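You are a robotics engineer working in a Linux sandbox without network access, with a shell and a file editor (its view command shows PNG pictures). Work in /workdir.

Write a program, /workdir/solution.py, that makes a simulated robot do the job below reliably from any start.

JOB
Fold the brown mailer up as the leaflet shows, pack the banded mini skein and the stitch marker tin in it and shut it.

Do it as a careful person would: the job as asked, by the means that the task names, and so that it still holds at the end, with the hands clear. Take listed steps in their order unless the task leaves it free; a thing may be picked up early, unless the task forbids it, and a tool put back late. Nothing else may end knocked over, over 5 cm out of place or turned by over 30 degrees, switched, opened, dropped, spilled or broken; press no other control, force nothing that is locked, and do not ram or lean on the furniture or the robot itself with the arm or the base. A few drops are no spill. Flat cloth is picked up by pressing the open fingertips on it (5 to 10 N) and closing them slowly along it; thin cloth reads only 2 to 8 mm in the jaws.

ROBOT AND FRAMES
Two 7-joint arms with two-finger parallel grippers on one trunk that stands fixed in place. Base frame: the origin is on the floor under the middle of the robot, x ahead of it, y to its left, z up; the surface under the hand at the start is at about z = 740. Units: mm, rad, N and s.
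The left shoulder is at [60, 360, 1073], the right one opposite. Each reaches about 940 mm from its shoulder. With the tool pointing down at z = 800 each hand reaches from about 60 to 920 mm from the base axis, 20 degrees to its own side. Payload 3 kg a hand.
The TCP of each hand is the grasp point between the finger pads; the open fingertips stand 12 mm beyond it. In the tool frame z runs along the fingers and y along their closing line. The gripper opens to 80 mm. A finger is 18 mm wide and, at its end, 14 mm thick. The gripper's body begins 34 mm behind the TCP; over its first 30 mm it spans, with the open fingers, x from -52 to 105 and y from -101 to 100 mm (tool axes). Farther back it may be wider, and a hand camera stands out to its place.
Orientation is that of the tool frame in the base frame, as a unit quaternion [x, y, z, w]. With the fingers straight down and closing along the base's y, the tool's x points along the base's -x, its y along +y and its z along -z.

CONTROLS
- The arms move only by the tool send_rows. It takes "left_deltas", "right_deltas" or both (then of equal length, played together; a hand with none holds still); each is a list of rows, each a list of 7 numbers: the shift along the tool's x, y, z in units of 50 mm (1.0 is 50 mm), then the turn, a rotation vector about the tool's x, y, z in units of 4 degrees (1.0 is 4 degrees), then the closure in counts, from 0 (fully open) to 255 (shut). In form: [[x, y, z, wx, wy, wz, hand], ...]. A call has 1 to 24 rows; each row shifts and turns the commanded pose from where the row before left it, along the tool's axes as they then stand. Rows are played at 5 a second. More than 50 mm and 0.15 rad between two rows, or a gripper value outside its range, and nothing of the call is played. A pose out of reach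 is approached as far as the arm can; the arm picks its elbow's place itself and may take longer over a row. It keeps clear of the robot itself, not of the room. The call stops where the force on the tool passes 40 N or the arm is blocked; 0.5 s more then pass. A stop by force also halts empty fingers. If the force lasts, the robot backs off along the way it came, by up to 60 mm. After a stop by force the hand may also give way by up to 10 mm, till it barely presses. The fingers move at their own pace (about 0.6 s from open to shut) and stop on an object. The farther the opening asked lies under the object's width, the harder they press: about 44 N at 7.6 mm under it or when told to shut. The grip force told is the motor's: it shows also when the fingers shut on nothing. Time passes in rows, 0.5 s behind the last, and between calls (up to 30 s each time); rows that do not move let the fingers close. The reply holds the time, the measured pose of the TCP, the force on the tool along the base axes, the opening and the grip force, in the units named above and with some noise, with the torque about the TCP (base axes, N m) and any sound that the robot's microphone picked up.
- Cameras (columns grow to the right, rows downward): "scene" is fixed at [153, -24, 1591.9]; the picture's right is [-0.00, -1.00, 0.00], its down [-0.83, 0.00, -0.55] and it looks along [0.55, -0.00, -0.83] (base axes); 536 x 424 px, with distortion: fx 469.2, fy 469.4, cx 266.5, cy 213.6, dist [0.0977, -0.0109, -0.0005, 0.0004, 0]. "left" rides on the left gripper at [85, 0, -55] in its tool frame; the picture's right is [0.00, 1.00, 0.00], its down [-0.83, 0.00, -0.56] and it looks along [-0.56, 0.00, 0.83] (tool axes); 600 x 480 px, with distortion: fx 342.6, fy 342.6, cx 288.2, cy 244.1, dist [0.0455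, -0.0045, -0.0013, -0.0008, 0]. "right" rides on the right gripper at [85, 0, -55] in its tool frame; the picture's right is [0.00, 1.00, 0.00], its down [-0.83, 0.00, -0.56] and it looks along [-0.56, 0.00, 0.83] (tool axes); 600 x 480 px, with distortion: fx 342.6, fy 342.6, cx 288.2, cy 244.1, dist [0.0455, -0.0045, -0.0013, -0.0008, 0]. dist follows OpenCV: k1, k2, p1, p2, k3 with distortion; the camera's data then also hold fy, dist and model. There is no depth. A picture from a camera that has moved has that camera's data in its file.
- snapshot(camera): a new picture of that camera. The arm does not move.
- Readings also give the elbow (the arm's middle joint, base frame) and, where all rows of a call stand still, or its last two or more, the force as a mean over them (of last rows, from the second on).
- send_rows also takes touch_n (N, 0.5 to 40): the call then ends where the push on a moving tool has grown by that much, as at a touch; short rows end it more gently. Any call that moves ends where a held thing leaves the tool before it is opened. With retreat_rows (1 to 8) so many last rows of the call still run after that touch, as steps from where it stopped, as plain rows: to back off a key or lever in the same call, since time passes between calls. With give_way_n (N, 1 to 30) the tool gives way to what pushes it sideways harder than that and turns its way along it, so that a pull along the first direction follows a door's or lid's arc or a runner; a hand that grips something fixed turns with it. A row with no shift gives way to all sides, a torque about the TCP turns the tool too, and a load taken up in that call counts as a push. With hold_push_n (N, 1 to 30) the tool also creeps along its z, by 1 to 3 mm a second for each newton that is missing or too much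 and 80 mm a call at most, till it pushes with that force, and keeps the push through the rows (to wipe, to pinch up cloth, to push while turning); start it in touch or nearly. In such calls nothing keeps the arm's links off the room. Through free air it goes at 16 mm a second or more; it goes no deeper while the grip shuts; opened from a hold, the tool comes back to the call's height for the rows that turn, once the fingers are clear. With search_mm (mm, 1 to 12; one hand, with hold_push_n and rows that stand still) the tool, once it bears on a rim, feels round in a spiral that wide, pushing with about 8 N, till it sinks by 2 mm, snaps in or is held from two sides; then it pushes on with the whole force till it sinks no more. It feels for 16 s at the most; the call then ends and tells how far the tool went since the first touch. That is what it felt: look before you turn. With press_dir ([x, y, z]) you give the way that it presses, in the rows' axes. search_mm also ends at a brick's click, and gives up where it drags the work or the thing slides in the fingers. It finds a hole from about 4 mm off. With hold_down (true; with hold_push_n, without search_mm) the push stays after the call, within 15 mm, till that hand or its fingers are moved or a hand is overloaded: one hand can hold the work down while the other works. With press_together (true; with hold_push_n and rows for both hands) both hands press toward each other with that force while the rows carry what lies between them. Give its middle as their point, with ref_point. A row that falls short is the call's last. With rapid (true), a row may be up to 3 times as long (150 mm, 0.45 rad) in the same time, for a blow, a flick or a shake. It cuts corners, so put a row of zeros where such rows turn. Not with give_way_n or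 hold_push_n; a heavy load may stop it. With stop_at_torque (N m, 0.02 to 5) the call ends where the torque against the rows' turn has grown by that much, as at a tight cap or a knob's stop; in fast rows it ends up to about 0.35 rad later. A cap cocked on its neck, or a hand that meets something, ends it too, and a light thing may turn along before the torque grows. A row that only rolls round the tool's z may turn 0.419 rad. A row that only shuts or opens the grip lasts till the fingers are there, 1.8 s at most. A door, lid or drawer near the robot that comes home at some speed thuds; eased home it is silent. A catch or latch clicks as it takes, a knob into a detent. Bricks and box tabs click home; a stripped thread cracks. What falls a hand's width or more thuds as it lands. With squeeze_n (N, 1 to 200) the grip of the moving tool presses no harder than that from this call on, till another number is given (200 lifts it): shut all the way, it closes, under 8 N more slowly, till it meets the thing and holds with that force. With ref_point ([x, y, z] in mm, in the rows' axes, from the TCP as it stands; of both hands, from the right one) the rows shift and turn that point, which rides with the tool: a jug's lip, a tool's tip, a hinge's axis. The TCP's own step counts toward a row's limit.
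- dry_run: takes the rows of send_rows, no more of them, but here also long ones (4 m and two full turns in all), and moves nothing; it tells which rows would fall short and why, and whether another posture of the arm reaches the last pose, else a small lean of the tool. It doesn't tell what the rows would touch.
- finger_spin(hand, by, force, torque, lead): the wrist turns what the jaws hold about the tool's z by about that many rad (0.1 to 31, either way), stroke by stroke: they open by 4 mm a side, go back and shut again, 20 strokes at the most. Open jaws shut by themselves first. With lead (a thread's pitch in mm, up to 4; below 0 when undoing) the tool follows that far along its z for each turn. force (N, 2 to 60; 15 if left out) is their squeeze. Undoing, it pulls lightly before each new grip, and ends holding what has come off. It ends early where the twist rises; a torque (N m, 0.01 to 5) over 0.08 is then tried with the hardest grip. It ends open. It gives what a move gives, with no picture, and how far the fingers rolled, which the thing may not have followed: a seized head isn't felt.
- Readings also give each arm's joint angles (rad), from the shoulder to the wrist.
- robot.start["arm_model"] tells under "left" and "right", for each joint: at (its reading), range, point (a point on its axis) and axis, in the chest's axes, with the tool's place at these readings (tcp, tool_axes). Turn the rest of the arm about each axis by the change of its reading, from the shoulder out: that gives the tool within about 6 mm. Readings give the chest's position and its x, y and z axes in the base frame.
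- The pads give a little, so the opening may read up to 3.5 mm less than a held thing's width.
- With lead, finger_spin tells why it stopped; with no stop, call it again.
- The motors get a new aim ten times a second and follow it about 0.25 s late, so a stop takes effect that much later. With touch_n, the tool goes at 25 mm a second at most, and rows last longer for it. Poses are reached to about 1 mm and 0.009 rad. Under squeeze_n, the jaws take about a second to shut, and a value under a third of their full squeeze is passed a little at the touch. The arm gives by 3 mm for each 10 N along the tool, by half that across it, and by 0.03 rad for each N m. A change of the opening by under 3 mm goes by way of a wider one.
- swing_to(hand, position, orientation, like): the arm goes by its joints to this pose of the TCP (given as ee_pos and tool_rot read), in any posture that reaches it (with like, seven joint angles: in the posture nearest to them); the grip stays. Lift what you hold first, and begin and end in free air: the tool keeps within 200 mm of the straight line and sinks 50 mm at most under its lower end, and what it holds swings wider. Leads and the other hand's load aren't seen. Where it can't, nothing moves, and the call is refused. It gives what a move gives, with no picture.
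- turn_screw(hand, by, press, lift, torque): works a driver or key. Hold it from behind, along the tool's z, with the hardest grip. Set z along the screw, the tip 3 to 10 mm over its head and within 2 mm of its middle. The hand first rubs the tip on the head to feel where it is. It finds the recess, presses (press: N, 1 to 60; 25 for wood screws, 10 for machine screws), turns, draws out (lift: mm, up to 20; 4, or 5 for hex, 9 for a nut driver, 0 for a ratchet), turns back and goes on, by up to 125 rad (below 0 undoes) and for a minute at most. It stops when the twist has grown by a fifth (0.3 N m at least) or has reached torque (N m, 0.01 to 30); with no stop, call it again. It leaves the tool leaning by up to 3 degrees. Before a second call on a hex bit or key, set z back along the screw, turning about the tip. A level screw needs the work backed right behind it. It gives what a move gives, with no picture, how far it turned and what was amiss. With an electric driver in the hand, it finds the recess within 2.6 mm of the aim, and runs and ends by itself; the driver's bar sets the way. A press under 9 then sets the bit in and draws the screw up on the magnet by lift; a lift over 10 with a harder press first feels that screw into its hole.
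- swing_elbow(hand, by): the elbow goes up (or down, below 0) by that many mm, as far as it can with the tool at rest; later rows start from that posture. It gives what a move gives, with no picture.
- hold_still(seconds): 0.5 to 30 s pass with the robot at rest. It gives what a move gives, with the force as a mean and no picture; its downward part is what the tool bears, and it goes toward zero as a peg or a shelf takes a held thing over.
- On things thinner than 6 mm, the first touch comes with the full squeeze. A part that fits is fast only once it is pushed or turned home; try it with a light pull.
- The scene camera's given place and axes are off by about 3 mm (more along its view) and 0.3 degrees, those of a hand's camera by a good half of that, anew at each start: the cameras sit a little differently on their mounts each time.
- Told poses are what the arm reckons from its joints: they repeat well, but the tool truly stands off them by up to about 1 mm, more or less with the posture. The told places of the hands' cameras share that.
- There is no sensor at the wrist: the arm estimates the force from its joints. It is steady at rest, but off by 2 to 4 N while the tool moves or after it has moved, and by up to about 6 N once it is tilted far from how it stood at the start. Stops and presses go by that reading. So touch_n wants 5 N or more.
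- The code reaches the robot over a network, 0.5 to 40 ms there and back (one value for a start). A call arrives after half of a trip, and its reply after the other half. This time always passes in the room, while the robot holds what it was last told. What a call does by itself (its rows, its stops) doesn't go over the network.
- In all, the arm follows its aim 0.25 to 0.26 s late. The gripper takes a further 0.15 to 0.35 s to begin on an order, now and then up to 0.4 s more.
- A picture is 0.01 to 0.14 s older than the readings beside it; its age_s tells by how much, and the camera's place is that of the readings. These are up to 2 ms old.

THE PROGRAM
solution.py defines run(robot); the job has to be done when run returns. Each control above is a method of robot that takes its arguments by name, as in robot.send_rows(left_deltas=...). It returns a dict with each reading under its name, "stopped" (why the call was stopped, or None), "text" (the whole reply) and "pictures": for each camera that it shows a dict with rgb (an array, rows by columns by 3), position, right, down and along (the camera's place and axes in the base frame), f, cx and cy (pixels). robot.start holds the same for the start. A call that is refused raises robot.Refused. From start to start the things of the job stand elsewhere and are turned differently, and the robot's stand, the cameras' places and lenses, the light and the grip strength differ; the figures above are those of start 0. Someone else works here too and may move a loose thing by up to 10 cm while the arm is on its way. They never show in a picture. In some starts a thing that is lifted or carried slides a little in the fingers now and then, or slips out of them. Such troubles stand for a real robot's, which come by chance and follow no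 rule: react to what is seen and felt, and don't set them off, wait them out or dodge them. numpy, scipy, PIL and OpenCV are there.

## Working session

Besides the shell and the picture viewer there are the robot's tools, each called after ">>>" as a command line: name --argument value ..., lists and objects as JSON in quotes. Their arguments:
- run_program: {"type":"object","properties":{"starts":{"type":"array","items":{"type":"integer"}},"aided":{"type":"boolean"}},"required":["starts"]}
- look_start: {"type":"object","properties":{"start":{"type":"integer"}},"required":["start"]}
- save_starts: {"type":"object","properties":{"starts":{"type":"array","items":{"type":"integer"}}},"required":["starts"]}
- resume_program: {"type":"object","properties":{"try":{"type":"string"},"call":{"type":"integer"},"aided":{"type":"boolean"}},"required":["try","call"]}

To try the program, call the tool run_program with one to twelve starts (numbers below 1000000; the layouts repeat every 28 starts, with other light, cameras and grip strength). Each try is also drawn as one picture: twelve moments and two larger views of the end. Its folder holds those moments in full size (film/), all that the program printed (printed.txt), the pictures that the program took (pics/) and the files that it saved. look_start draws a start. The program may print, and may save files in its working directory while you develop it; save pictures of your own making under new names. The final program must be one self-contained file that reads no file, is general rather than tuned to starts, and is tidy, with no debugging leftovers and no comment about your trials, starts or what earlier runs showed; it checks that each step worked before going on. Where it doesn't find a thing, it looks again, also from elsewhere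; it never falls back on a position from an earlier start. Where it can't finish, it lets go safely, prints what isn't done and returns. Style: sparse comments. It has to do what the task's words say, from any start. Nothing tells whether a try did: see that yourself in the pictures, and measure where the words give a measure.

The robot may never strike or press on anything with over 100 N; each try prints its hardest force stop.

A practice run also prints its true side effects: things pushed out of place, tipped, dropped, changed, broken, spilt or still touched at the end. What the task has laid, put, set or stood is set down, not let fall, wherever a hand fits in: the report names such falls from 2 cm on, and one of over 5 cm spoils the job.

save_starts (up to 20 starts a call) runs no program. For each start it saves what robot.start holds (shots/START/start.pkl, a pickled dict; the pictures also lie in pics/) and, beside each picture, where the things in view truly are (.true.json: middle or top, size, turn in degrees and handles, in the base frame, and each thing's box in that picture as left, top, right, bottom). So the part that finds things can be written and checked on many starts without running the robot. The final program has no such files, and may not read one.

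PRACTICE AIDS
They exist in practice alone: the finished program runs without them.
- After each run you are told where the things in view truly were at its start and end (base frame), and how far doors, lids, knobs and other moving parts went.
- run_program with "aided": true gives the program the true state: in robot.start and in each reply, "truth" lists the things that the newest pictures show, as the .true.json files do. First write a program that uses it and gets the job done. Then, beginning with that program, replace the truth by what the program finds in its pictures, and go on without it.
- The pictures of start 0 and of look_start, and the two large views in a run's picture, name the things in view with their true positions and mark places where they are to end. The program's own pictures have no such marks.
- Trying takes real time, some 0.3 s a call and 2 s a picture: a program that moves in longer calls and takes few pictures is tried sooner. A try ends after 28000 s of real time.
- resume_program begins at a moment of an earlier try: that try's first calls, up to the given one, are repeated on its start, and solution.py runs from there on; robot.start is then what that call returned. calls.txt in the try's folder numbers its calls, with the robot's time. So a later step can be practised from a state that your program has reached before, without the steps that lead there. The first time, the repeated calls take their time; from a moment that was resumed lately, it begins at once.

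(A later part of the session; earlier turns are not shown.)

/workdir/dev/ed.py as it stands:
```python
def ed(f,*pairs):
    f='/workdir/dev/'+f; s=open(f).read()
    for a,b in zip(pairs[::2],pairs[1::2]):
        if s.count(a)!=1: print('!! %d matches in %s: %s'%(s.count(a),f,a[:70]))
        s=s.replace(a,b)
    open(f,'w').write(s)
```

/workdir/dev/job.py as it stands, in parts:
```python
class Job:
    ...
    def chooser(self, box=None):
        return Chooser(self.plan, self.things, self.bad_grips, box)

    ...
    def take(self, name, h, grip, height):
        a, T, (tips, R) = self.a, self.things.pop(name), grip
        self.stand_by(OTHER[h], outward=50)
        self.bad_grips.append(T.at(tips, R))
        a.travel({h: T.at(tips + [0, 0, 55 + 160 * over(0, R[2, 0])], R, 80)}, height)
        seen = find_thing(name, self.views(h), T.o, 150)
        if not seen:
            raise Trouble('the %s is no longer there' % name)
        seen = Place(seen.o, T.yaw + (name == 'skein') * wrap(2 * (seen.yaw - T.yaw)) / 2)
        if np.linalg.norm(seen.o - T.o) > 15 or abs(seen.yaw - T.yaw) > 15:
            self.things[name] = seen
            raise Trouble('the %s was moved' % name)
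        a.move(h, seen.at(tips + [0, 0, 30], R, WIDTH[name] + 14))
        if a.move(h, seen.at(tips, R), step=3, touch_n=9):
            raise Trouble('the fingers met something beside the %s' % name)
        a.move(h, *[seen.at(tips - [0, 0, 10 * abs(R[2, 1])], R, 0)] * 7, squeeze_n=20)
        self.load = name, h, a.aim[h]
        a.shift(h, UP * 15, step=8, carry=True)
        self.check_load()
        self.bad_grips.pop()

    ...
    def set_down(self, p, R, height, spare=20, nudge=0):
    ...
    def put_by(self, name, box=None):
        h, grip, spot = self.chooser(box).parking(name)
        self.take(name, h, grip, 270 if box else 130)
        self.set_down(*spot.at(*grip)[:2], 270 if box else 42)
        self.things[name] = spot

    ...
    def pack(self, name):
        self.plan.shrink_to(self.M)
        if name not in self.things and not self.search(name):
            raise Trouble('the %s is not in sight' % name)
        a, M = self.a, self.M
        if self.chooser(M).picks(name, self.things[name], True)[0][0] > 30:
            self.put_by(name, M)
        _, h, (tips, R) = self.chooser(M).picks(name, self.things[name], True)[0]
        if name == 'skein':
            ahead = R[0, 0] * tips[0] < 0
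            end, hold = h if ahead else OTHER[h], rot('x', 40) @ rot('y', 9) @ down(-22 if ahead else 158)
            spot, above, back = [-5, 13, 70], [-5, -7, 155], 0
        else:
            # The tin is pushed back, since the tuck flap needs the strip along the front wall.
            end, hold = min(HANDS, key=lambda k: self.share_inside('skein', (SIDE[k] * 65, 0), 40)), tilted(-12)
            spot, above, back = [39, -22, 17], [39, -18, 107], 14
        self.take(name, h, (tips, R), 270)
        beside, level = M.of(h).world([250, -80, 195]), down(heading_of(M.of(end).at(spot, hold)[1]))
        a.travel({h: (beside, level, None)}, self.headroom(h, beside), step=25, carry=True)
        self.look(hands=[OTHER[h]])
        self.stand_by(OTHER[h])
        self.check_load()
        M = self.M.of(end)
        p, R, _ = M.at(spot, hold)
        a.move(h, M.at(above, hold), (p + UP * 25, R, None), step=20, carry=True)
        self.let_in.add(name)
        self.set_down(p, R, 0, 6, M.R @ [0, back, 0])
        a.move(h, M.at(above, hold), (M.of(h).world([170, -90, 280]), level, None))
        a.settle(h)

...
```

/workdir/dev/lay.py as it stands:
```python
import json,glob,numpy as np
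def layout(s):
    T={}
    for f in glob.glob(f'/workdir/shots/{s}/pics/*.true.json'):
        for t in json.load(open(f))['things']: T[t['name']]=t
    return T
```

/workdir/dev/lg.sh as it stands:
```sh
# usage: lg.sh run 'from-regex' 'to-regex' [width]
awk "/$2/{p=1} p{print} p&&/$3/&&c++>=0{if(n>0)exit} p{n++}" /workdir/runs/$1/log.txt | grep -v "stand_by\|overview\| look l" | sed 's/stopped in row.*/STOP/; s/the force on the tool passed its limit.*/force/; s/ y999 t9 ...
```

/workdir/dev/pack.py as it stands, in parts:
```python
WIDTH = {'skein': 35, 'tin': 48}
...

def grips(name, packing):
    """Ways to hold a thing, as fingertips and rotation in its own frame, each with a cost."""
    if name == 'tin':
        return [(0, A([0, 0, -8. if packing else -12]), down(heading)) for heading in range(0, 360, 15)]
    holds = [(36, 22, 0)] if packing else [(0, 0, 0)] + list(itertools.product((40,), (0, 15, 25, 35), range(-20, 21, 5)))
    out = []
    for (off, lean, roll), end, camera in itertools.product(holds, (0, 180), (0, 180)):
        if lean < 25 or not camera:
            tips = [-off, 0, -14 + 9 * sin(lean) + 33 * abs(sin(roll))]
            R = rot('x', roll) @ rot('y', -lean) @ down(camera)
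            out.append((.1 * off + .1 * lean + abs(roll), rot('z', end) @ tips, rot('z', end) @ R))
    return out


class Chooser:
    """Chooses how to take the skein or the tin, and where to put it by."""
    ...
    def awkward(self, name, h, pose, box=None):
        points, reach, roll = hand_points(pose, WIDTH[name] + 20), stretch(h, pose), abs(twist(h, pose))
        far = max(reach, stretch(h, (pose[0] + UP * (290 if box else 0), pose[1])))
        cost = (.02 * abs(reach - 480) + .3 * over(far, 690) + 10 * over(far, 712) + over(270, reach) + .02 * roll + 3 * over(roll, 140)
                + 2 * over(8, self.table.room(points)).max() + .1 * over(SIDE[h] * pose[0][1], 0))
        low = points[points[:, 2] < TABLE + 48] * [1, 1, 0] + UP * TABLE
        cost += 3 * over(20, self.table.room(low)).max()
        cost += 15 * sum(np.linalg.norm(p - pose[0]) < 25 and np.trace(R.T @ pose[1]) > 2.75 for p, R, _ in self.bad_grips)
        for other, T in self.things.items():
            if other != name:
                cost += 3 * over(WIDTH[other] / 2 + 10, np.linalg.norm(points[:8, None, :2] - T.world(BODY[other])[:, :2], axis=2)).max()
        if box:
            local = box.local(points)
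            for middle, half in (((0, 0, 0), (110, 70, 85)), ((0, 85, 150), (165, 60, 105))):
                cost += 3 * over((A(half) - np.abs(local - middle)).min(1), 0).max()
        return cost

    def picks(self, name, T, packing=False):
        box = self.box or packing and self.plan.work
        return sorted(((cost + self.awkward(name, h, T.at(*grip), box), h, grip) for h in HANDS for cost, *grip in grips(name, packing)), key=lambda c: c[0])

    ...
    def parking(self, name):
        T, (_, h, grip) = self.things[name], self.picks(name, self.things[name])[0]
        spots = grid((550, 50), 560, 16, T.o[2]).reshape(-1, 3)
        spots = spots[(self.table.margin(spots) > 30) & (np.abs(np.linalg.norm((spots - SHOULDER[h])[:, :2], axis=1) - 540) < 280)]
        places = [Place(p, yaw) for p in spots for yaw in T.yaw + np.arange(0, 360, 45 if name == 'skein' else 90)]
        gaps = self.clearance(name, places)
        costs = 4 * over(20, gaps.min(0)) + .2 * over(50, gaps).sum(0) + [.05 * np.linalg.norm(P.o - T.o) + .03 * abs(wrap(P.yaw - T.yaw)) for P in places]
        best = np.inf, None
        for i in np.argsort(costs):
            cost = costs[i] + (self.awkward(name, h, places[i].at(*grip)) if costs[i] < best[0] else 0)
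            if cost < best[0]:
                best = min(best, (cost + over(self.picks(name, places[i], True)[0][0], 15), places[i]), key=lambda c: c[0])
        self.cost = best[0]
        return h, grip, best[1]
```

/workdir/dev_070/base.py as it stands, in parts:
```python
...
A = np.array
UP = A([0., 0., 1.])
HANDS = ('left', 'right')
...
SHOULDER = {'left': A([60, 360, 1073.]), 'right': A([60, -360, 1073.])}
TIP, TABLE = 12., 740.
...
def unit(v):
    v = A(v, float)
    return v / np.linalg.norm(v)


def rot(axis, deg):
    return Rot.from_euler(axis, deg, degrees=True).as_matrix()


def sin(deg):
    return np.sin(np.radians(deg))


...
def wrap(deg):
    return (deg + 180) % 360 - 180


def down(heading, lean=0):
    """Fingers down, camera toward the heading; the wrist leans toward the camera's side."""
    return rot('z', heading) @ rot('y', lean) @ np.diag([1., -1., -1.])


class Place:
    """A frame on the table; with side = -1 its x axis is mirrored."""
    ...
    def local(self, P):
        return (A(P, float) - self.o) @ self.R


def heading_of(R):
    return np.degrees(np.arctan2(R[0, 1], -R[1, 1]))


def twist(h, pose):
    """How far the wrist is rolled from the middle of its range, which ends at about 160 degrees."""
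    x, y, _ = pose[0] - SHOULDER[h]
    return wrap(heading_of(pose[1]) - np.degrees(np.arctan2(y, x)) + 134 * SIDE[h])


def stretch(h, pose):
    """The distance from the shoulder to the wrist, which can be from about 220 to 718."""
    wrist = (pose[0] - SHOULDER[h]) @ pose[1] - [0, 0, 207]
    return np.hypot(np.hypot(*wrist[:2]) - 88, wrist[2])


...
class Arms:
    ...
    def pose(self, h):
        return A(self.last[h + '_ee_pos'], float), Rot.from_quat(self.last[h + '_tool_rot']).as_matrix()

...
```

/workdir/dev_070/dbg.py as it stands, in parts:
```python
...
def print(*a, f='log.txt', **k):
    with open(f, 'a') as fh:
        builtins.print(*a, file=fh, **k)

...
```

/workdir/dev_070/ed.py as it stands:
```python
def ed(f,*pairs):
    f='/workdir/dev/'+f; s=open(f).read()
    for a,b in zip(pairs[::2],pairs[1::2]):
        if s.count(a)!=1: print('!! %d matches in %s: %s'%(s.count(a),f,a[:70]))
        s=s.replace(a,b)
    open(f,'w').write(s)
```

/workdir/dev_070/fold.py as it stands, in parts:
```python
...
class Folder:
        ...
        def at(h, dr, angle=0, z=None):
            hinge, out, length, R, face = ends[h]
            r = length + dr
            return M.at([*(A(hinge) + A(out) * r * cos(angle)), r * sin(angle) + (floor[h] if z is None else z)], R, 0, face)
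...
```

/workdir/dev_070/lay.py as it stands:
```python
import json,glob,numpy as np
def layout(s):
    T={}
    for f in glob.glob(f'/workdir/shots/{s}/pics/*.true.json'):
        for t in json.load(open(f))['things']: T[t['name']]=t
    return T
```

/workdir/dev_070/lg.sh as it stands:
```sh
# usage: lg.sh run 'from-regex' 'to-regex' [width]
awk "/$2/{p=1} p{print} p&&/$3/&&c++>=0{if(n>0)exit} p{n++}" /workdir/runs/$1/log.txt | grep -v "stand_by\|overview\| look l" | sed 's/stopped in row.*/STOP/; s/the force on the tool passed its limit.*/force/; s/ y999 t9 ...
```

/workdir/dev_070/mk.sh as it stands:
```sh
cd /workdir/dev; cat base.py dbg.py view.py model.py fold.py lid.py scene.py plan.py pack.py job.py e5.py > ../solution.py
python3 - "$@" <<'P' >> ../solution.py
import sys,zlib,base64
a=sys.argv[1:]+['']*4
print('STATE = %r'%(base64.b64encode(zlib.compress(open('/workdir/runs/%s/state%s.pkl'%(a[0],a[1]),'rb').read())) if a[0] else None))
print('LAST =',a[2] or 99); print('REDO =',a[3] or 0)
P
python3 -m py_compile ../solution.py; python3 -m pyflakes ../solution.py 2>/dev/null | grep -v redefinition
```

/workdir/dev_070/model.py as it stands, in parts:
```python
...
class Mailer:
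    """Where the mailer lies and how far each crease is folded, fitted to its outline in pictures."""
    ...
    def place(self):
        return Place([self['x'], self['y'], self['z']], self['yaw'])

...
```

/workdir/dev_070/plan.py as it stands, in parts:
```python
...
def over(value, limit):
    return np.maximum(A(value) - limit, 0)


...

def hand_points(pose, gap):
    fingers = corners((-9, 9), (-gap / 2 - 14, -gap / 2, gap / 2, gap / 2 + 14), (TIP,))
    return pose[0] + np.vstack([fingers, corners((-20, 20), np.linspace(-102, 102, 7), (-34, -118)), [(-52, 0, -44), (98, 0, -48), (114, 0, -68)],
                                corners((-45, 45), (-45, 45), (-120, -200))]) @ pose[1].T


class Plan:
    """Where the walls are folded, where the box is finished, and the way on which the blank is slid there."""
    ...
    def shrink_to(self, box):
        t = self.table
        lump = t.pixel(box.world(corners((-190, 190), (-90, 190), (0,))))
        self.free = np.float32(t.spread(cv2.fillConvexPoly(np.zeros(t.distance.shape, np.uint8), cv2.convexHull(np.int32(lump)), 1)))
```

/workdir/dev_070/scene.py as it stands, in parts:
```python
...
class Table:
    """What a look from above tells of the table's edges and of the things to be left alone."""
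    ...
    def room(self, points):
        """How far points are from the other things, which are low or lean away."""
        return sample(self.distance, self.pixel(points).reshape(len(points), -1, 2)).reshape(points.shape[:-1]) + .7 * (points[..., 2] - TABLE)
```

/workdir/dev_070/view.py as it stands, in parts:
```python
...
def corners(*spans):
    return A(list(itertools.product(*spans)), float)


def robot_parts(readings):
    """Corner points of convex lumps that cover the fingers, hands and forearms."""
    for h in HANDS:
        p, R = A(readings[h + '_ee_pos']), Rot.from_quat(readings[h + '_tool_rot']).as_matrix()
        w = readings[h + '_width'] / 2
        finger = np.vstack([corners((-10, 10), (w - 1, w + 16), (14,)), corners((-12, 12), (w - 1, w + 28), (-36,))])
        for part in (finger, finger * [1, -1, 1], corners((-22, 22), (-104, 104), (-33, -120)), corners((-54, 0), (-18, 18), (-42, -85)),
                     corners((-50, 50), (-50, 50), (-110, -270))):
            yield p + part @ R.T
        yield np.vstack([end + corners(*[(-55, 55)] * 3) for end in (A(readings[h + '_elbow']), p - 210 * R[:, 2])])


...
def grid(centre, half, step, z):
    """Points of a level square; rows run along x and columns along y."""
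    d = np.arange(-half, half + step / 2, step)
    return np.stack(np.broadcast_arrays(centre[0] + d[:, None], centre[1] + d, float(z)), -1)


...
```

View /workdir/runs/072_start7/film.png

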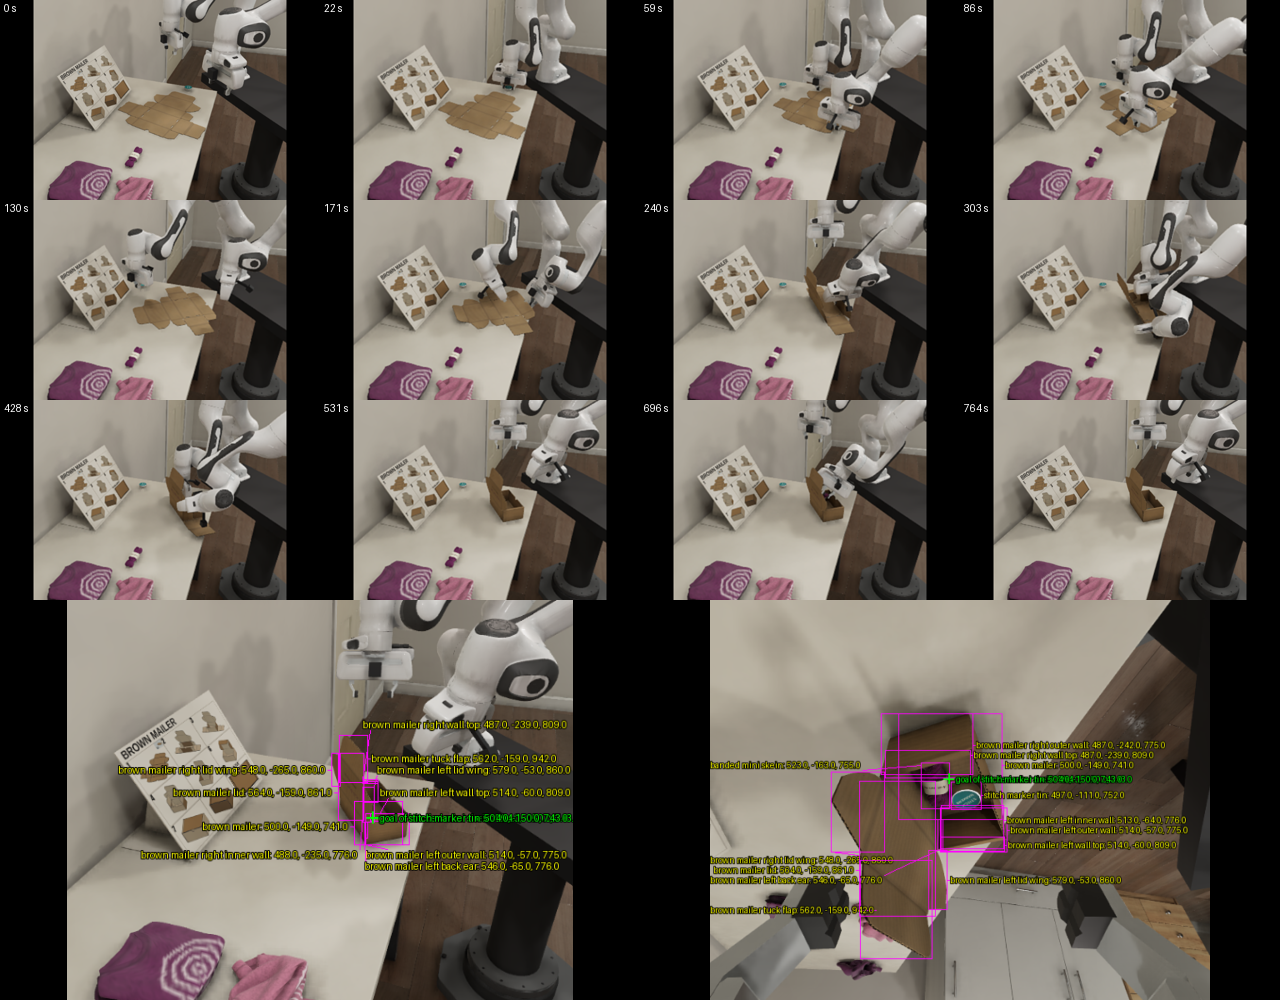

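```bash
cd /workdir/dev; cat > pk4.py <<'E'
from env import *
def load(run,i):
    s=pickle.load(open(glob.glob('/workdir/runs/'+run)[0]+'/state%d.pkl'%i,'rb'))
    p=Plan.__new__(Plan); p.table=t=Table.__new__(Table); p.work=Place(*s['work'])
    t.points,t.edges,t.distance,t.bare=grid((650,0),800,4,TABLE),s['edges'],np.float32(s['distance']),np.float32(s['bare'])
    M=Mailer(**s['mailer']).place(); p.shrink_to(M)
    return p,{k:Place(*v) for k,v in s['things'].items()},M
if __name__=='__main__':
    p,th,M=load(sys.argv[1],7)
    C=Chooser(p,th,[],M); T=th['skein']; print(T.o,T.yaw)
    for packing in (True,False):
        for h0 in HANDS:
            for c,h,(tips,R) in [x for x in C.picks('skein',T,packing) if x[1]==h0][:4]:
                P=T.at(tips,R); print(packing,'%.0f'%c,h,tips,'z',R[:,2].round(2).tolist(),'str %.0f %.0f tw %.0f'%(stretch(h,P),stretch(h,(P[0]+UP*290,P[1])),twist(h,P)), 'room %.0f'%p.table.room(hand_points(P,55)).min())
E
python3 pk4.py 071_start7; cd ..; grep -h "take" runs/0[4-7]*/log.txt | grep -v "w49\|w80\|w62\|w79\|w48\|w46\|w47\|w61" | sed 's/ y999 t99//' | awk '{print $4,$5,$6,$7,$8,$9,$10}' | paste - - | cut -c1-150 | head -70
```

```text
[880.  68. 757.] 48
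True 529 left [-36.    0.  -10.6] z [0.37, 0.0, -0.93] str 756 761 tw -64 room 101
True 530 left [-36.    0.  -10.6] z [0.37, 0.0, -0.93] str 756 761 tw 116 room 101
True 1510 left [ 36.   -0.  -10.6] z [-0.37, 0.0, -0.93] str 842 855 tw 111 room 41
True 1640 left [ 36.   -0.  -10.6] z [-0.37, 0.0, -0.93] str 842 855 tw -69 room -4
True 400 right [-36.    0.  -10.6] z [0.37, 0.0, -0.93] str 749 745 tw -25 room 101
True 448 right [-36.    0.  -10.6] z [0.37, 0.0, -0.93] str 749 745 tw 155 room 101
True 2753 right [ 36.   -0.  -10.6] z [-0.37, 0.0, -0.93] str 959 974 tw -26 room 41
True 2927 right [ 36.   -0.  -10.6] z [-0.37, 0.0, -0.93] str 959 974 tw 154 room -4
False 36 left [-40.    0.   -0.4] z [0.26, -0.33, -0.91] str 705 702 tw -64 room 99
False 36 left [-40.    0.    1.1] z [0.42, -0.31, -0.85] str 702 695 tw -64 room 99
False 37 left [-40.    0.   -0.4] z [0.26, -0.33, -0.91] str 705 702 tw 116 room 99
False 37 left [-40.    0.    2.4] z [0.57, -0.28, -0.77] str 703 690 tw -64 room 99
False 86 right [-40.    0.   -0.3] z [0.57, -0.21, -0.79] str 712 690 tw 155 room 100
False 90 right [-40.    0.    2.4] z [0.57, -0.28, -0.77] str 709 686 tw 155 room 99
False 110 right [-40.    0.   -3.1] z [0.57, -0.14, -0.81] str 715 695 tw 155 room 100
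False 140 right [-40.   0.  -6.] z [0.57, -0.07, -0.82] str 718 699 tw 155 room 101
l(-202 51 199.0)F(-2 -1 -1)w69.6 F=89 B=89	l(-56 78 198.9)F(-2 -1 -1)w69.6 B=89 lid=-13
l(-56 80 199.9)F(-3 1 -1)w2.6 B=89 lid=-13	r(224 13 199.4)F(1 -2 2)w70.2 tuck=56 lfe=90
r(70 59 192.5)F(2 -4 1)w69.9 B=89 lid=-14	r(70 63 192.9)F(1 -3 3)w2.0 B=89 lid=-15
l(-202 50 199.6)F(-2 -1 -2)w44.4 F=89 B=89	l(-56 78 199.6)F(-3 1 -1)w44.4 B=89 lid=-13
l(-56 80 200.2)F(-3 2 -0)w2.6 B=89 lid=-13	r(224 13 199.8)F(1 -1 1)w43.8 tuck=56 lfe=90
r(57 59 191.6)F(2 -5 0)w43.8 F=89 B=89	r(57 62 192.3)F(2 -3 -0)w2.6 F=89 B=89
'truth', 'pictures'] []    	'truth', 'pictures'] []    
'truth', 'pictures'] []    	'truth', 'pictures'] []    
'truth', 'pictures'] []    	'truth', 'pictures'] []    
'truth', 'pictures'] []    	l(210 -186 35.4)w67.9    
l(211 -187 5.9)w67.9    	r(236 179 34.9)w68.0    
r(236 179 5.0)w68.0    	l(52 -266 49.0)w55.0    
l(52 -266 19.3)w55.0    	R), 130)     
1112, in take    	l(-360 -65 7.7)w14.8 |S 852 206 753
l(-360 -65 7.6)w14.8    	l(-360 -65 22.3)w14.8 |S 852 206 768
l(52 -264 16.0)w6.4 |S 885 63 753	l(52 -264 16.0)w4.6    
l(52 -264 28.5)w3.7 |S 879 68 764	l(99 -310 12.9)w15.9 |S 870 70 752
l(99 -310 12.8)w14.1    	l(100 -310 27.0)w14.0 |S 868 70 767
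l(99 -310 11.5)w16.4    	l(99 -310 12.1)w15.3    
l(98 -309 26.2)w15.3 |S 866 68 768	l(-284 258 5.8)w15.6    
l(-284 258 5.8)w15.6    	l(-284 257 20.3)w15.6 |S 817 71 767
l(-213 42 199.2)w43.6    	l(-57 108 192.6)w43.6    
l(-57 110 192.4)w2.7 |M 498 -151 743	r(213 40 199.6)w44.0    
r(56 80 189.5)w44.0    	r(57 84 191.1)w2.8 |M 494 -151 741
l(-433 291 7.8)w15.5 |S 852 206 753	l(-433 290 21.8)w14.4 |S 852 206 765
r(-50 -160 5.8)w15.8 |S 370 -54 752	r(-50 -161 20.4)w15.8 |S 369 -54 766
r(197 162 9.3)w0.0    	r(197 162 23.8)w0.0    
l(-211 41 199.1)w43.6    	l(-53 74 200.7)w43.6    
l(-54 77 200.7)w2.5 tuck=15 |M 492 -149	r(216 38 200.0)w43.9    
r(62 51 191.8)w43.9    	r(62 52 194.7)F(-0 2 6)w2.2  
l(-237 321 14.1)w10.2 |S 884 62 754	l(-237 322 28.0)w9.3 |S 885 61 763
l(-244 258 5.7)w15.6    	l(-244 258 20.2)w15.6 |S 810 84 764
l(-214 39 199.5)w43.6    	l(-57 84 196.8)w43.6    
l(-55 85 197.3)w2.7 tuck=21 |T 472 -183	r(214 40 199.1)w44.0    
r(59 67 191.3)w44.0    	r(59 67 191.3)w2.7 |T 476 -183 767
l(-387 44 5.9)w17.0 |S 625 270 752	l(-387 43 20.3)w16.6 |S 624 270 767
l(-212 39 200.0)w44.0    	l(-55 79 201.0)w44.0    
l(-55 81 201.1)w2.6 tuck=10 |M 500 -105	r(213 41 199.5)w44.4    
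r(58 54 192.5)w44.4    	r(58 54 194.6)F(-0 2 8)w2.6  
l(-409 4 6.1)w14.2 |S 413 589 752	l(-409 3 21.1)w14.2 |S 412 589 764
r(215 43 200.0)w43.9 |T 489 207 752	r(58 75 201.0)w43.9    
r(58 75 201.4)w2.6 tuck=14 |M 501 171	l(-211 42 199.5)w43.4    
l(-58 56 191.4)w43.4    	l(-58 57 192.9)F(1 0 7)w2.4  
l(-426 142 6.7)w16.2 |S 751 281 752	l(-427 142 20.5)w16.2 |S 750 281 765
l(-214 37 199.6)w44.0    	l(-56 57 202.8)w44.0    
l(-57 62 202.9)w2.6 tuck=11 rw=0 |M 517	r(212 42 199.6)w43.9    
r(57 37 190.6)w43.9    	r(58 38 192.8)F(-1 0 6)w2.6  
r(212 41 199.2)w43.5    	r(59 15 185.8)w43.5    
r(58 16 187.3)w2.6 tuck=56   	r(212 41 199.5)w43.7    
r(59 14 185.1)w43.7    	r(58 14 186.1)w2.6 tuck=56   
r(210 45 199.7)w44.0    	r(57 11 184.6)w44.0    
r(58 11 185.6)w2.6 tuck=56   	l(-409 8 5.2)w14.0 |S 528 255 752
l(-410 8 20.4)w14.0 |S 528 255 766	l(-213 39 198.9)w43.6    
l(-58 77 200.2)w43.6    	l(-56 82 200.3)w2.8 tuck=13 rw=-0 |M 495
r(213 40 199.8)w44.0    	r(58 54 191.9)w44.0    
r(58 56 194.6)F(2 -2 9)w2.8 lid=-3 	l(255 90 3.1)w17.8 |S 625 269 752
l(255 90 18.1)w17.8 |S 625 269 767	l(-446 44 6.8)w16.3    
l(-445 44 20.9)w16.3 |S 627 308 766	l(-212 38 199.9)w43.7    
l(-55 65 202.0)w43.7    	l(-55 68 202.1)w2.6 tuck=12 |M 495 -100
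r(214 41 199.6)w43.7    	r(59 48 192.6)w43.7    
r(59 49 193.0)F(-2 2 7)w2.6 tuck=56 	r(246 110 5.2)w0.0    
r(246 110 19.9)w0.0    	l(-446 294 6.1)w15.2 |S 868 326 753
l(-446 293 20.9)w15.2 |S 868 327 766	l(-327 247 6.5)w15.9 |S 795 112 753
l(-327 247 20.9)w15.9 |S 795 112 766	l(-289 -38 3.5)w14.4 |S 375 383 753
l(-289 -39 18.1)w14.4 |S 375 383 765	l(-360 -174 5.8)w14.0 |S 365 265 752
l(-361 -175 21.6)w14.0 |S 364 265 767	l(-387 113 6.2)w14.2 |S 571 609 753
l(-386 114 21.5)w14.2 |S 572 608 766	l(-461 198 6.8)w16.0 |S 780 257 752
l(-461 197 21.5)w16.0 |S 780 257 766	l(-214 38 199.4)w44.0    
l(-56 60 202.9)w44.0    	l(-55 63 202.4)w2.7 tuck=14 |M 496 -153
r(213 43 199.2)w44.0    	r(58 39 191.5)w44.0    
```

```bash
cd /workdir/dev; python3 - <<'E'
from ed import ed
ed('pack.py', '''    """Ways to hold a thing, as fingertips and rotation in its own frame, each with a cost."""
    if name == 'tin':
        return [(0, A([0, 0, -8. if packing else -12]), down(heading)) for heading in range(0, 360, 15)]
    holds = [(36, 22, 0)] if packing else [(0, 0, 0)] + list(itertools.product((40,), (0, 15, 25, 35), range(-20, 21, 5)))
    out = []
    for (off, lean, roll), end, camera in itertools.product(holds, (0, 180), (0, 180)):
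        if lean < 25 or not camera:
            tips = [-off, 0, -14 + 9 * sin(lean) + 33 * abs(sin(roll))]
            R = rot('x', roll) @ rot('y', -lean) @ down(camera)
            out.append((.1 * off + .1 * lean + abs(roll), rot('z', end) @ tips, rot('z', end) @ R))
    return out
''', '''    """Ways to take a thing, as fingertips, rotation and opening in its own frame, each with a cost."""
    if name == 'tin':
        return [(0, A([0, 0, -8. if packing else -12]), down(heading), 62) for heading in range(0, 360, 15)]
    holds = [(36, 22, 0, 0)] if packing else [(0, 0, 0, 0), *itertools.product((34,), (0, 15, 25, 35), (0, -10, 10), (0, -20, 20, -35, 35))]
    out = []
    for (off, lean, roll, skew), end, camera in itertools.product(holds, (0, 180), (0, 180)):
        if lean < 25 or not camera:
            gap = 49 + .5 * abs(skew)
            tips = [-off, 0, -14 + 9 * sin(lean) + (gap / 2 + 9) * abs(sin(roll))]
            R = rot('z', end + skew) @ rot('x', roll) @ rot('y', -lean) @ down(camera)
            out.append((.1 * off + .1 * lean + 2 * abs(roll) + .3 * abs(skew), rot('z', end) @ tips, R, gap))
    return out
''', "hand_points(pose, WIDTH[name] + 20)", "hand_points(pose, pose[2] + 6)",
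'''        T, (_, h, grip) = self.things[name], self.picks(name, self.things[name])[0]
''','''        """The hand, its grip, where the thing is to lie and the hand's pose there, once the jaws have turned it square."""
        T, (_, h, grip) = self.things[name], self.picks(name, self.things[name])[0]
        hold = grip[0], rot('z', -wrap(2 * heading_of(grip[1])) / 2) @ grip[1], grip[2]
''', "places[i].at(*grip)", "places[i].at(*hold)", '''        self.cost = best[0]
        return h, grip, best[1]''', '''        return h, grip, best[1], best[1].at(*hold)[:2]''')
ed('job.py', "a, T, (tips, R) = self.a, self.things.pop(name), grip", "a, T, (tips, R, gap) = self.a, self.things.pop(name), grip",
"seen.at(tips + [0, 0, 30], R, WIDTH[name] + 14)", "seen.at(tips + [0, 0, 30], R, gap)",
"tips - [0, 0, 10 * abs(R[2, 1])]", "tips - [0, 0, 14 * abs(R[2, 1])]",
"h, grip, spot = self.chooser(box).parking(name)", "h, grip, spot, pose = self.chooser(box).parking(name)",
"self.set_down(*spot.at(*grip)[:2], 270 if box else 42)", "self.set_down(*pose, 270 if box else 42)",
"_, h, (tips, R) = self.chooser(M).picks(name, self.things[name], True)[0]", "_, h, (tips, R, gap) = self.chooser(M).picks(name, self.things[name], True)[0]",
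"self.take(name, h, (tips, R), 270)", "self.take(name, h, (tips, R, gap), 270)")
E
sed -i 's/(tips,R) in/(tips,R,g) in/' pk4.py; time python3 pk4.py 071_start7 | grep False; sh mk.sh 071_start7 7 7
```

```text
False 28 left [-34.    0.   -8.8] z [0.47, -0.33, -0.82] str 703 688 tw -99 room 101
False 42 left [-34.    0.   -2.2] z [0.49, -0.33, -0.81] str 700 687 tw -84 room 101
False 44 left [-34.    0.   -1.5] z [0.39, -0.45, -0.81] str 690 672 tw -99 room 101
False 44 left [-34.    0.   -3.5] z [0.34, -0.29, -0.89] str 709 705 tw -84 room 101
False 129 right [-34.    0.   -1.5] z [0.55, -0.21, -0.81] str 719 700 tw 120 room 101
False 140 right [-34.    0.   -8.8] z [0.54, -0.2, -0.82] str 723 702 tw 135 room 101
False 144 right [-34.    0.   -2.2] z [0.49, -0.33, -0.81] str 721 702 tw 135 room 101
False 151 right [-34.    0.   -2.2] z [0.59, -0.06, -0.81] str 722 703 tw 135 room 101
real	0m0.785s
user	0m0.842s
sys	0m0.083s
```

>>> resume_program --try "071_start7" --call 261 --aided true

```text
start 7: the program ran to its end; ended at 676 s after 85 calls; force stops 0; side effects: banded mini skein was let fall 3 cm into its place; picture: runs/073_start7/film.png
truly, at the start (base frame, mm): brown mailer middle [659.0, -144.0, 741.0], turned 122.0 degrees; banded mini skein middle [882.0, 65.0, 752.0], turned -137.0 degrees; brown mailer inside top [656.0, -147.0, 743.0], turned 122.0 degrees; stitch marker tin middle [368.0, -337.0, 749.0], turned 52.0 degrees; brown mailer left lid wing middle [570.0, -327.0, 741.0], turned to 0.0 degrees (shut 90.0, open 0.0); brown mailer tuck flap middle [443.0, -281.0, 741.0], turned to -0.0 degrees (shut 90.0, open 0.0); brown mailer lid middle [513.0, -237.0, 741.0], turned to -0.0 degrees (shut 90.0, open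 0.0); brown mailer right inner wall middle [552.0, 25.0, 741.0], turned to 0.0 degrees (shut 90.0, open 0.0); brown mailer left back ear middle [647.0, -287.0, 741.0], turned to 0.0 degrees (shut 90.0, open 0.0); brown mailer right wall top middle [571.0, -6.0, 741.0], turned to 0.0 degrees (shut 90.0, open 0.0); brown mailer back wall middle [585.0, -191.0, 741.0], turned to -0.0 degrees (shut 90.0, open 0.0); brown mailer right outer wall middle [591.0, -37.0, 741.0], turned to -0.0 degrees (shut 90.0, open 0.0); brown mailer right lid wing middle [455.0, -147.0, 741.0], turned to 0.0 degrees (shut 90.0, open 0.0); brown mailer right front ear middle [671.0, -2.0, 741.0], turned to -0.0 degrees (shut 90.0, open 0.0); brown mailer right back ear middle [525.0, -94.0, 741.0], turned to 0.0 degrees (shut 90.0, open 0.0); brown mailer left outer wall middle [727.0, -252.0, 741.0], turned to -0.0 degrees (shut 90.0, open 0.0)
truly, at the end (base frame, mm): brown mailer middle [493.0, -162.0, 741.0], turned -98.0 degrees; banded mini skein middle [521.0, -174.0, 755.0]; brown mailer inside top [497.0, -163.0, 743.0], turned -98.0 degrees; stitch marker tin middle [600.0, -493.0, 749.0], turned 52.0 degrees; brown mailer left lid wing middle [571.0, -66.0, 860.0], turned to 1.5 degrees (shut 90.0, open 0.0); brown mailer right lid wing middle [541.0, -277.0, 860.0], turned to 0.1 degrees (shut 90.0, open 0.0); brown mailer tuck flap middle [553.0, -171.0, 942.0], turned to 15.8 degrees (shut 90.0, open 0.0); brown mailer left wall top middle [507.0, -73.0, 809.0], turned to 88.7 degrees (shut 90.0, open 0.0); brown mailer right wall top middle [480.0, -251.0, 809.0], turned to 89.2 degrees (shut 90.0, open 0.0); brown mailer left outer wall middle [507.0, -69.0, 775.0],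 turned to 89.6 degrees (shut 90.0, open 0.0); brown mailer right outer wall middle [480.0, -255.0, 775.0], turned to 89.6 degrees (shut 90.0, open 0.0); brown mailer left inner wall middle [506.0, -77.0, 776.0], turned to 90.7 degrees (shut 90.0, open 0.0); brown mailer right inner wall middle [481.0, -247.0, 776.0], turned to 90.2 degrees (shut 90.0, open 0.0); brown mailer lid middle [556.0, -171.0, 861.0], turned to 1.4 degrees (shut 90.0, open 0.0); brown mailer left back ear middle [539.0, -78.0, 776.0], turned to 89.4 degrees (shut 90.0, open 0.0); brown mailer right back ear middle [513.0, -256.0, 776.0], turned to 89.4 degrees (shut 90.0, open 0.0)
truly, parts that move: brown mailer left lid wing turns from 90 (shut) to 0 (open) degrees: 0 at the start, 0 to 2.1 on the way, 1.5 at the end; brown mailer tuck flap turns from 90 (shut) to 0 (open) degrees: -0 at the start, -0 to 15.8 on the way, 15.8 at the end; brown mailer lid turns from 90 (shut) to 0 (open) degrees: -0 at the start, -0 to 1.4 on the way, 1.4 at the end; brown mailer right inner wall turns from 90 (shut) to 0 (open) degrees: 0 at the start, 0 to 90.2 on the way, 90.2 at the end; brown mailer left back ear turns from 90 (shut) to 0 (open) degrees: 0 at the start, 0 to 89.4 on the way, 89.4 at the end; brown mailer right wall top turns from 90 (shut) to 0 (open) degrees: 0 at the start, 0 to 89.2 on the way, 89.2 at the end; brown mailer back wall turns from 90 (shut) to 0 (open) degrees: -0 at the start, -0 to 84.9 on the way, 84.9 at the end; brown mailer right outer wall turns from 90 (shut) to 0 (open) degrees: -0 at the start, -0 to 89.6 on the way, 89.6 at the end
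Hitch: the skein was moved
Hitch: the skein was moved
The mailer is folded, packed and shut.
```

```bash
cd /workdir; sh dev/lg.sh 073_start7 'STEP 7' 'STEP 8' 160 | grep -v "let_go\|stand\|LOOK" | head -60
```

```text
STEP 7 packing the skein after call 5
8 take l(-246 323 63.0)w80.0 
10 take l(-244 324 38.2)w66.0 
11 take l(-244 324 8.0)w66.0 
12 take l(-244 323 7.8)w14.8 |S 880 65 754 
13 take l(-244 324 23.6)w14.8 |S 881 65 770 
14 set_down l(-266 262 81.6)w14.8 |S 800 105 828 
15 set_down l(-267 262 33.3)w14.8 lw=2 |S 800 106 778 the left forearm leant on something, up to 13 N
16 set_down l(-275 271 7.4)w14.9 |M 493 -162 741 y-98 t0|S 800 106 754 the left forearm leant on something, up to 9 N
17 set_down l(-275 271 7.7)w23.7 |S 803 107 754 
18 set_down l(-275 271 7.7)w54.7 |S 803 109 752 
19 set_down l(-276 271 32.7)w54.7 
22 take l(-274 270 60.5)w79.7 
Hitch: the skein was moved
34 take l(-277 272 102.3)w79.7 
36 take l(-281 269 36.1)w66.7 
37 take l(-280 268 5.4)w66.7 
38 take l(-280 268 5.7)w15.4 |S 803 109 755 
39 take l(-280 268 19.8)w15.4 |S 803 109 769 
40 set_down l(-317 238 175.5)w15.4 |S 802 130 926 
41 set_down l(-317 238 31.3)w15.4 |S 802 130 781 
42 set_down l(-317 238 6.2)w15.4 |S 802 131 755 
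43 set_down l(-317 238 6.0)w26.2 
44 set_down l(-317 238 6.0)w55.2 |S 803 133 752 
45 set_down l(-317 237 29.0)w55.2 
48 take l(-317 236 121.5)w80.0 
Hitch: the skein was moved
60 take l(-321 239 121.1)w80.0 
62 take l(-320 239 36.0)w49.0 
63 take l(-320 239 6.4)w49.0 
64 take l(-320 239 6.5)w15.8 |S 802 134 754 
65 take l(-320 239 21.1)w15.8 |S 801 134 767 
66 pack l(-251 -76 183.3)w15.8 |S 434 72 918 
67 pack l(-251 -76 183.3)w15.8 
73 pack l(-5 14 94.7)w15.8 |S 499 -186 820 
74 set_down l(-5 14 94.8)w15.8 
75 set_down l(-4 14 69.4)w15.7 |S 500 -186 794 
76 set_down l(-4 14 70.4)w23.1 
77 set_down l(-4 14 70.4)w41.4 |S 521 -174 755 
78 set_down l(-5 14 94.6)w41.4 
79 pack l(-170 -87 268.8)w41.4 
The mailer is folded, packed and shut.
```

```bash
cd /workdir/dev; python3 - <<'E'
from ed import ed
ed('base.py', '''def stretch(h, pose):
    """The distance from the shoulder to the wrist, which can be from about 220 to 718."""
    wrist = (pose[0] - SHOULDER[h]) @ pose[1] - [0, 0, 207]
    return np.hypot(np.hypot(*wrist[:2]) - 88, wrist[2])
''', '''def wrist(h, pose):
    """Where the forearm ends, behind the hand and beside its axis."""
    p, R = pose[:2]
    return p + R @ (88 * unit((SHOULDER[h] - p) @ R * [1, 1, 0]) - 207 * UP)


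def stretch(h, pose):
    """The distance from the shoulder to the wrist, which can be from about 220 to 718."""
    return np.linalg.norm(wrist(h, pose) - SHOULDER[h])
''')
ed('pack.py', '''        """The hand, its grip, where the thing is to lie and the hand's pose there, once the jaws have turned it square."""
''', '', '''        hold = grip[0], rot('z', -wrap(2 * heading_of(grip[1])) / 2) @ grip[1], grip[2]
''', '', "places[i].at(*hold)", "places[i].at(*grip)", ", best[1].at(*hold)[:2]", "",
"hand_points(pose, pose[2] + 6)", "arm_points(h, pose)")
ed('job.py', "h, grip, spot, pose = self.chooser(box).parking(name)", "h, grip, spot = self.chooser(box).parking(name)",
"self.set_down(*pose, 270 if box else 42)", "self.set_down(*spot.at(*grip)[:2], 270 if box else 42)")
ed('plan.py', '''def hand_points(pose, gap):
    fingers = corners((-9, 9), (-gap / 2 - 14, -gap / 2, gap / 2, gap / 2 + 14), (TIP,))
    return pose[0] + np.vstack([fingers, corners((-20, 20), np.linspace(-102, 102, 7), (-34, -118)), [(-52, 0, -44), (98, 0, -48), (114, 0, -68)],
                                corners((-45, 45), (-45, 45), (-120, -200))]) @ pose[1].T


''', '')
ed('pack.py', '''

def grips(''', '''HAND = np.vstack([corners((-20, 20), np.linspace(-102, 102, 7), (-34, -118)), corners((-45, 45), (-45, 45), (-120, -200)),
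                  [(-52, 0, -44), (98, 0, -48), (114, 0, -68)]])


def arm_points(h, pose):
    """Points of the fingertips (the first eight), the hand and the forearm."""
    p, R, gap = pose
    fingers = corners((-9, 9), (-gap / 2 - 17, -gap / 2 - 3, gap / 2 + 3, gap / 2 + 17), (TIP,))
    elbow = (wrist(h, pose) + SHOULDER[h]) / 2 + UP * .4 * np.sqrt(over(720 ** 2, stretch(h, pose) ** 2))
    return np.vstack([p + np.vstack([fingers, HAND]) @ R.T] + [q + LUMP for q in np.linspace(wrist(h, pose), elbow, 5)])


def grips(''')
ed('view.py', '''def robot_parts(readings):''', '''LUMP = corners(*[(-55, 55)] * 3)


def robot_parts(readings):''', "end + corners(*[(-55, 55)] * 3) for", "end + LUMP for")
E
grep -n hand_points *.py | grep -v "^pk\|^t_"; cat > pk5.py <<'E'
from pk4 import *
seen=set()
for d in sorted(glob.glob('/workdir/runs/0[5-7]*'))[::-1]:
    st=int(d.split('start')[1])%28
    if st in seen or not os.path.exists(d+'/state7.pkl'): continue
    try: p,th,M=load(os.path.basename(d),7)
    except Exception as e: continue
    seen.add(st); s='%d'%st
    for n in list(th):
        C=Chooser(p,th,[],M); c,h,g=C.picks(n,th[n],True)[0]; s+=' | %s %s %s %.0f'%(n,M.local(th[n].o)[:2].round(),h[0],c)
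        if c>30:
            t=time.time(); c=C.picks(n,th[n])[0][0]; h,g,P=C.parking(n); s+=' -> %s %.0f skew %.0f to %s %.0f / %.0f (%.0fs)'%(h[0],c,wrap(2*heading_of(g[1]))/2,M.local(P.o)[:2].round(),C.awkward(n,h,P.at(*g),M),C.picks(n,P,True)[0][0],time.time()-t)
    print(s)
E
python3 pk5.py | sort -n
```

```text
0 | skein [-357.  302.] l 120 -> l 28 skew -35 to [-363.  273.] 5 / 12 (0s) | tin [234. 161.] r 1
1 | skein [-421.  311.] l 10 | tin [246. 162.] r 0
2 | skein [-300.  253.] l 10 | tin [276. 165.] r 1
3 | skein [-408.  -32.] l 10 | tin [143. 293.] r 108 -> r 119 skew 45 to [-256.  140.] 161 / 2 (4s)
4 | skein [247. 193.] r 10 | tin [-344.  -97.] l 3
5 | skein [-420.  232.] l 52 -> l 7 skew -0 to [-400.  232.] 4 / 9 (0s) | tin [340. 142.] r 0
6 | skein [-398. -194.] l 9 | tin [ 88. 334.] r 131 -> r 130 skew 45 to [-119. -162.] 6 / 2 (3s)
7 | skein [-273.  341.] l 529 -> l 28 skew -35 to [-294.  280.] 5 / 14 (0s) | tin [325. 147.] r 0
8 | skein [428. 127.] r 8 | tin [-184.  185.] l 34 -> l 34 skew 60 to [-153. -166.] 2 / 2 (0s)
9 | skein [-433.   68.] l 9 | tin [147. 198.] r 79 -> r 79 skew 30 to [-260.  108.] 110 / 2 (1s)
10 | skein [428. -34.] r 7 | tin [-144. -217.] l 2
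11 | skein [-439.  218.] l 8 | tin [328. 125.] r 0
12 | skein [-327. -169.] l 8 | tin [132. 258.] r 102 -> r 102 skew 60 to [ -37. -153.] 59 / 3 (2s)
13 | skein [-415.  277.] l 18 | tin [242. 161.] r 1
14 | skein [-420.  172.] l 7 | tin [-327.  -80.] l 2
15 | skein [-261.  286.] r 285 -> l 35 skew -0 to [-262.  285.] 7 / 10 (0s) | tin [225. 160.] r 1
16 | skein [-446.  229.] l 8 | tin [208. 172.] r 31 -> r 31 skew 75 to [276. 150.] 1 / 0 (0s)
17 | skein [-224.  317.] l 11 | tin [-275.  172.] l 3
18 | skein [-420.   77.] l 8 | tin [152. 231.] r 133 -> r 133 skew 45 to [-115. -163.] 3 / 2 (4s)
19 | skein [-120.  -15.] r 7 | tin [276. 166.] r 1
20 | skein [-407.  319.] l 17 | tin [209. 173.] r 29
21 | skein [496. -49.] r 10 | tin [-184.  182.] l 33 -> l 33 skew 0 to [-138. -167.] 5 / 2 (0s)
22 | skein [-450. -119.] l 10 | tin [166. 184.] r 61 -> r 72 skew 15 to [-260.  108.] 109 / 2 (3s)
23 | skein [-437.   66.] l 8 | tin [131. 307.] r 120 -> r 124 skew 45 to [168. 280.] 43 / 43 (3s)
24 | skein [-272.  289.] l 279 -> l 31 skew -0 to [-271.  269.] 3 / 9 (0s) | tin [349.  93.] r 1
25 | skein [-469.  270.] l 11 | tin [254. 180.] r 1
26 | skein [-461.  -13.] l 77 -> l 2 skew 0 to [-445.    3.] 1 / 7 (1s) | tin [151. 246.] r 139 -> r 139 skew 45 to [-116. -162.] 8 / 2 (3s)
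27 | skein [-340.  244.] l 8 | tin [  67. -219.] l 20
```

```bash
cd /workdir/dev; python3 - <<'E'
from ed import ed
ed('view.py', '''LUMP = corners(*[(-55, 55)] * 3)


def robot_parts(readings):''','''def robot_parts(readings):''', "end + LUMP for", "end + corners(*[(-55, 55)] * 3) for")
ed('pack.py', '''    return np.vstack([p + np.vstack([fingers, HAND]) @ R.T] + [q + LUMP for q in np.linspace(wrist(h, pose), elbow, 5)])
''','''    forearm = [q + radius * np.eye(3) for q in np.linspace(wrist(h, pose), elbow, 7) for radius in (-55, 55)]
    return np.vstack([p + np.vstack([fingers, HAND]) @ R.T] + forearm)
''', "((0, 85, 150), (165, 60, 105))):", "((0, 75, 110), (165, 50, 65)), ((0, 75, 150), (110, 50, 105))):",
"self.awkward(name, h, places[i].at(*grip))", "self.awkward(name, h, places[i].at(*grip), self.box)")
E
python3 pk5.py | sort -n; grep -l "leant" ../runs/0[5-7]*/log.txt | while read f; do echo $f; grep -h leant $f | cut -c1-170 | head -3; done | head -60
```

```text
0 | skein [-357.  302.] l 120 -> l 28 skew -35 to [-363.  273.] 5 / 12 (1s) | tin [234. 161.] r 1
1 | skein [-421.  311.] l 10 | tin [246. 162.] r 0
2 | skein [-300.  253.] l 10 | tin [276. 165.] r 1
3 | skein [-408.  -32.] l 10 | tin [143. 293.] r 3
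4 | skein [247. 193.] r 10 | tin [-344.  -97.] l 3
5 | skein [-420.  232.] l 52 -> l 7 skew -0 to [-400.  232.] 4 / 9 (1s) | tin [340. 142.] r 0
6 | skein [-398. -194.] l 9 | tin [ 88. 334.] r 8
7 | skein [-273.  341.] l 529 -> l 28 skew -35 to [-294.  280.] 5 / 14 (1s) | tin [325. 147.] r 0
8 | skein [428. 127.] r 8 | tin [-184.  185.] l 6
9 | skein [-433.   68.] l 9 | tin [147. 198.] r 2
10 | skein [428. -34.] r 7 | tin [-144. -217.] l 2
11 | skein [-439.  218.] l 8 | tin [328. 125.] r 0
12 | skein [-327. -169.] l 8 | tin [132. 258.] r 3
13 | skein [-415.  277.] l 18 | tin [242. 161.] r 1
14 | skein [-420.  172.] l 7 | tin [-327.  -80.] l 2
15 | skein [-261.  286.] r 275 -> l 26 skew -35 to [-262.  285.] 5 / 11 (1s) | tin [225. 160.] r 1
16 | skein [-446.  229.] l 8 | tin [208. 172.] r 1
17 | skein [-224.  317.] l 11 | tin [-275.  172.] l 3
18 | skein [-420.   77.] l 8 | tin [152. 231.] r 2
19 | skein [-120.  -15.] r 7 | tin [276. 166.] r 1
20 | skein [-407.  319.] l 17 | tin [209. 173.] r 1
21 | skein [496. -49.] r 10 | tin [-184.  182.] l 6
22 | skein [-450. -119.] l 10 | tin [166. 184.] r 2
23 | skein [-437.   66.] l 8 | tin [131. 307.] r 4
24 | skein [-272.  289.] l 279 -> l 31 skew -0 to [-271.  269.] 3 / 9 (1s) | tin [349.  93.] r 1
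25 | skein [-469.  270.] l 11 | tin [254. 180.] r 1
26 | skein [-461.  -13.] l 77 -> l 2 skew 0 to [-445.    3.] 1 / 7 (1s) | tin [151. 246.] r 2
27 | skein [-340.  244.] l 8 | tin [  67. -219.] l 20
../runs/059_start10/log.txt
335 687s tuck_in l(-22 34 87.4)w75.6 r(16 -45 102.7)w0.0 lid=51 tuck=107 |M 499 172 741 y-80 t0|S 511 147 755 y999 t99|T 481 209 752 y-45 t0 the left wrist leant on somet
../runs/065_start22/log.txt
284 548s take r(176 178 9.1)w61.6 |M 504 -106 741 y-97 t0|S 531 -126 761 y999 t99 the right forearm leant on something, up to 5 N
../runs/073_start7/log.txt
15 557s set_down l(-267 262 33.3)w14.8 lw=2 |S 800 106 778 y999 t99 the left forearm leant on something, up to 13 N
16 559s set_down l(-275 271 7.4)w14.9 |M 493 -162 741 y-98 t0|S 800 106 754 y999 t99 the left forearm leant on something, up to 9 N
```

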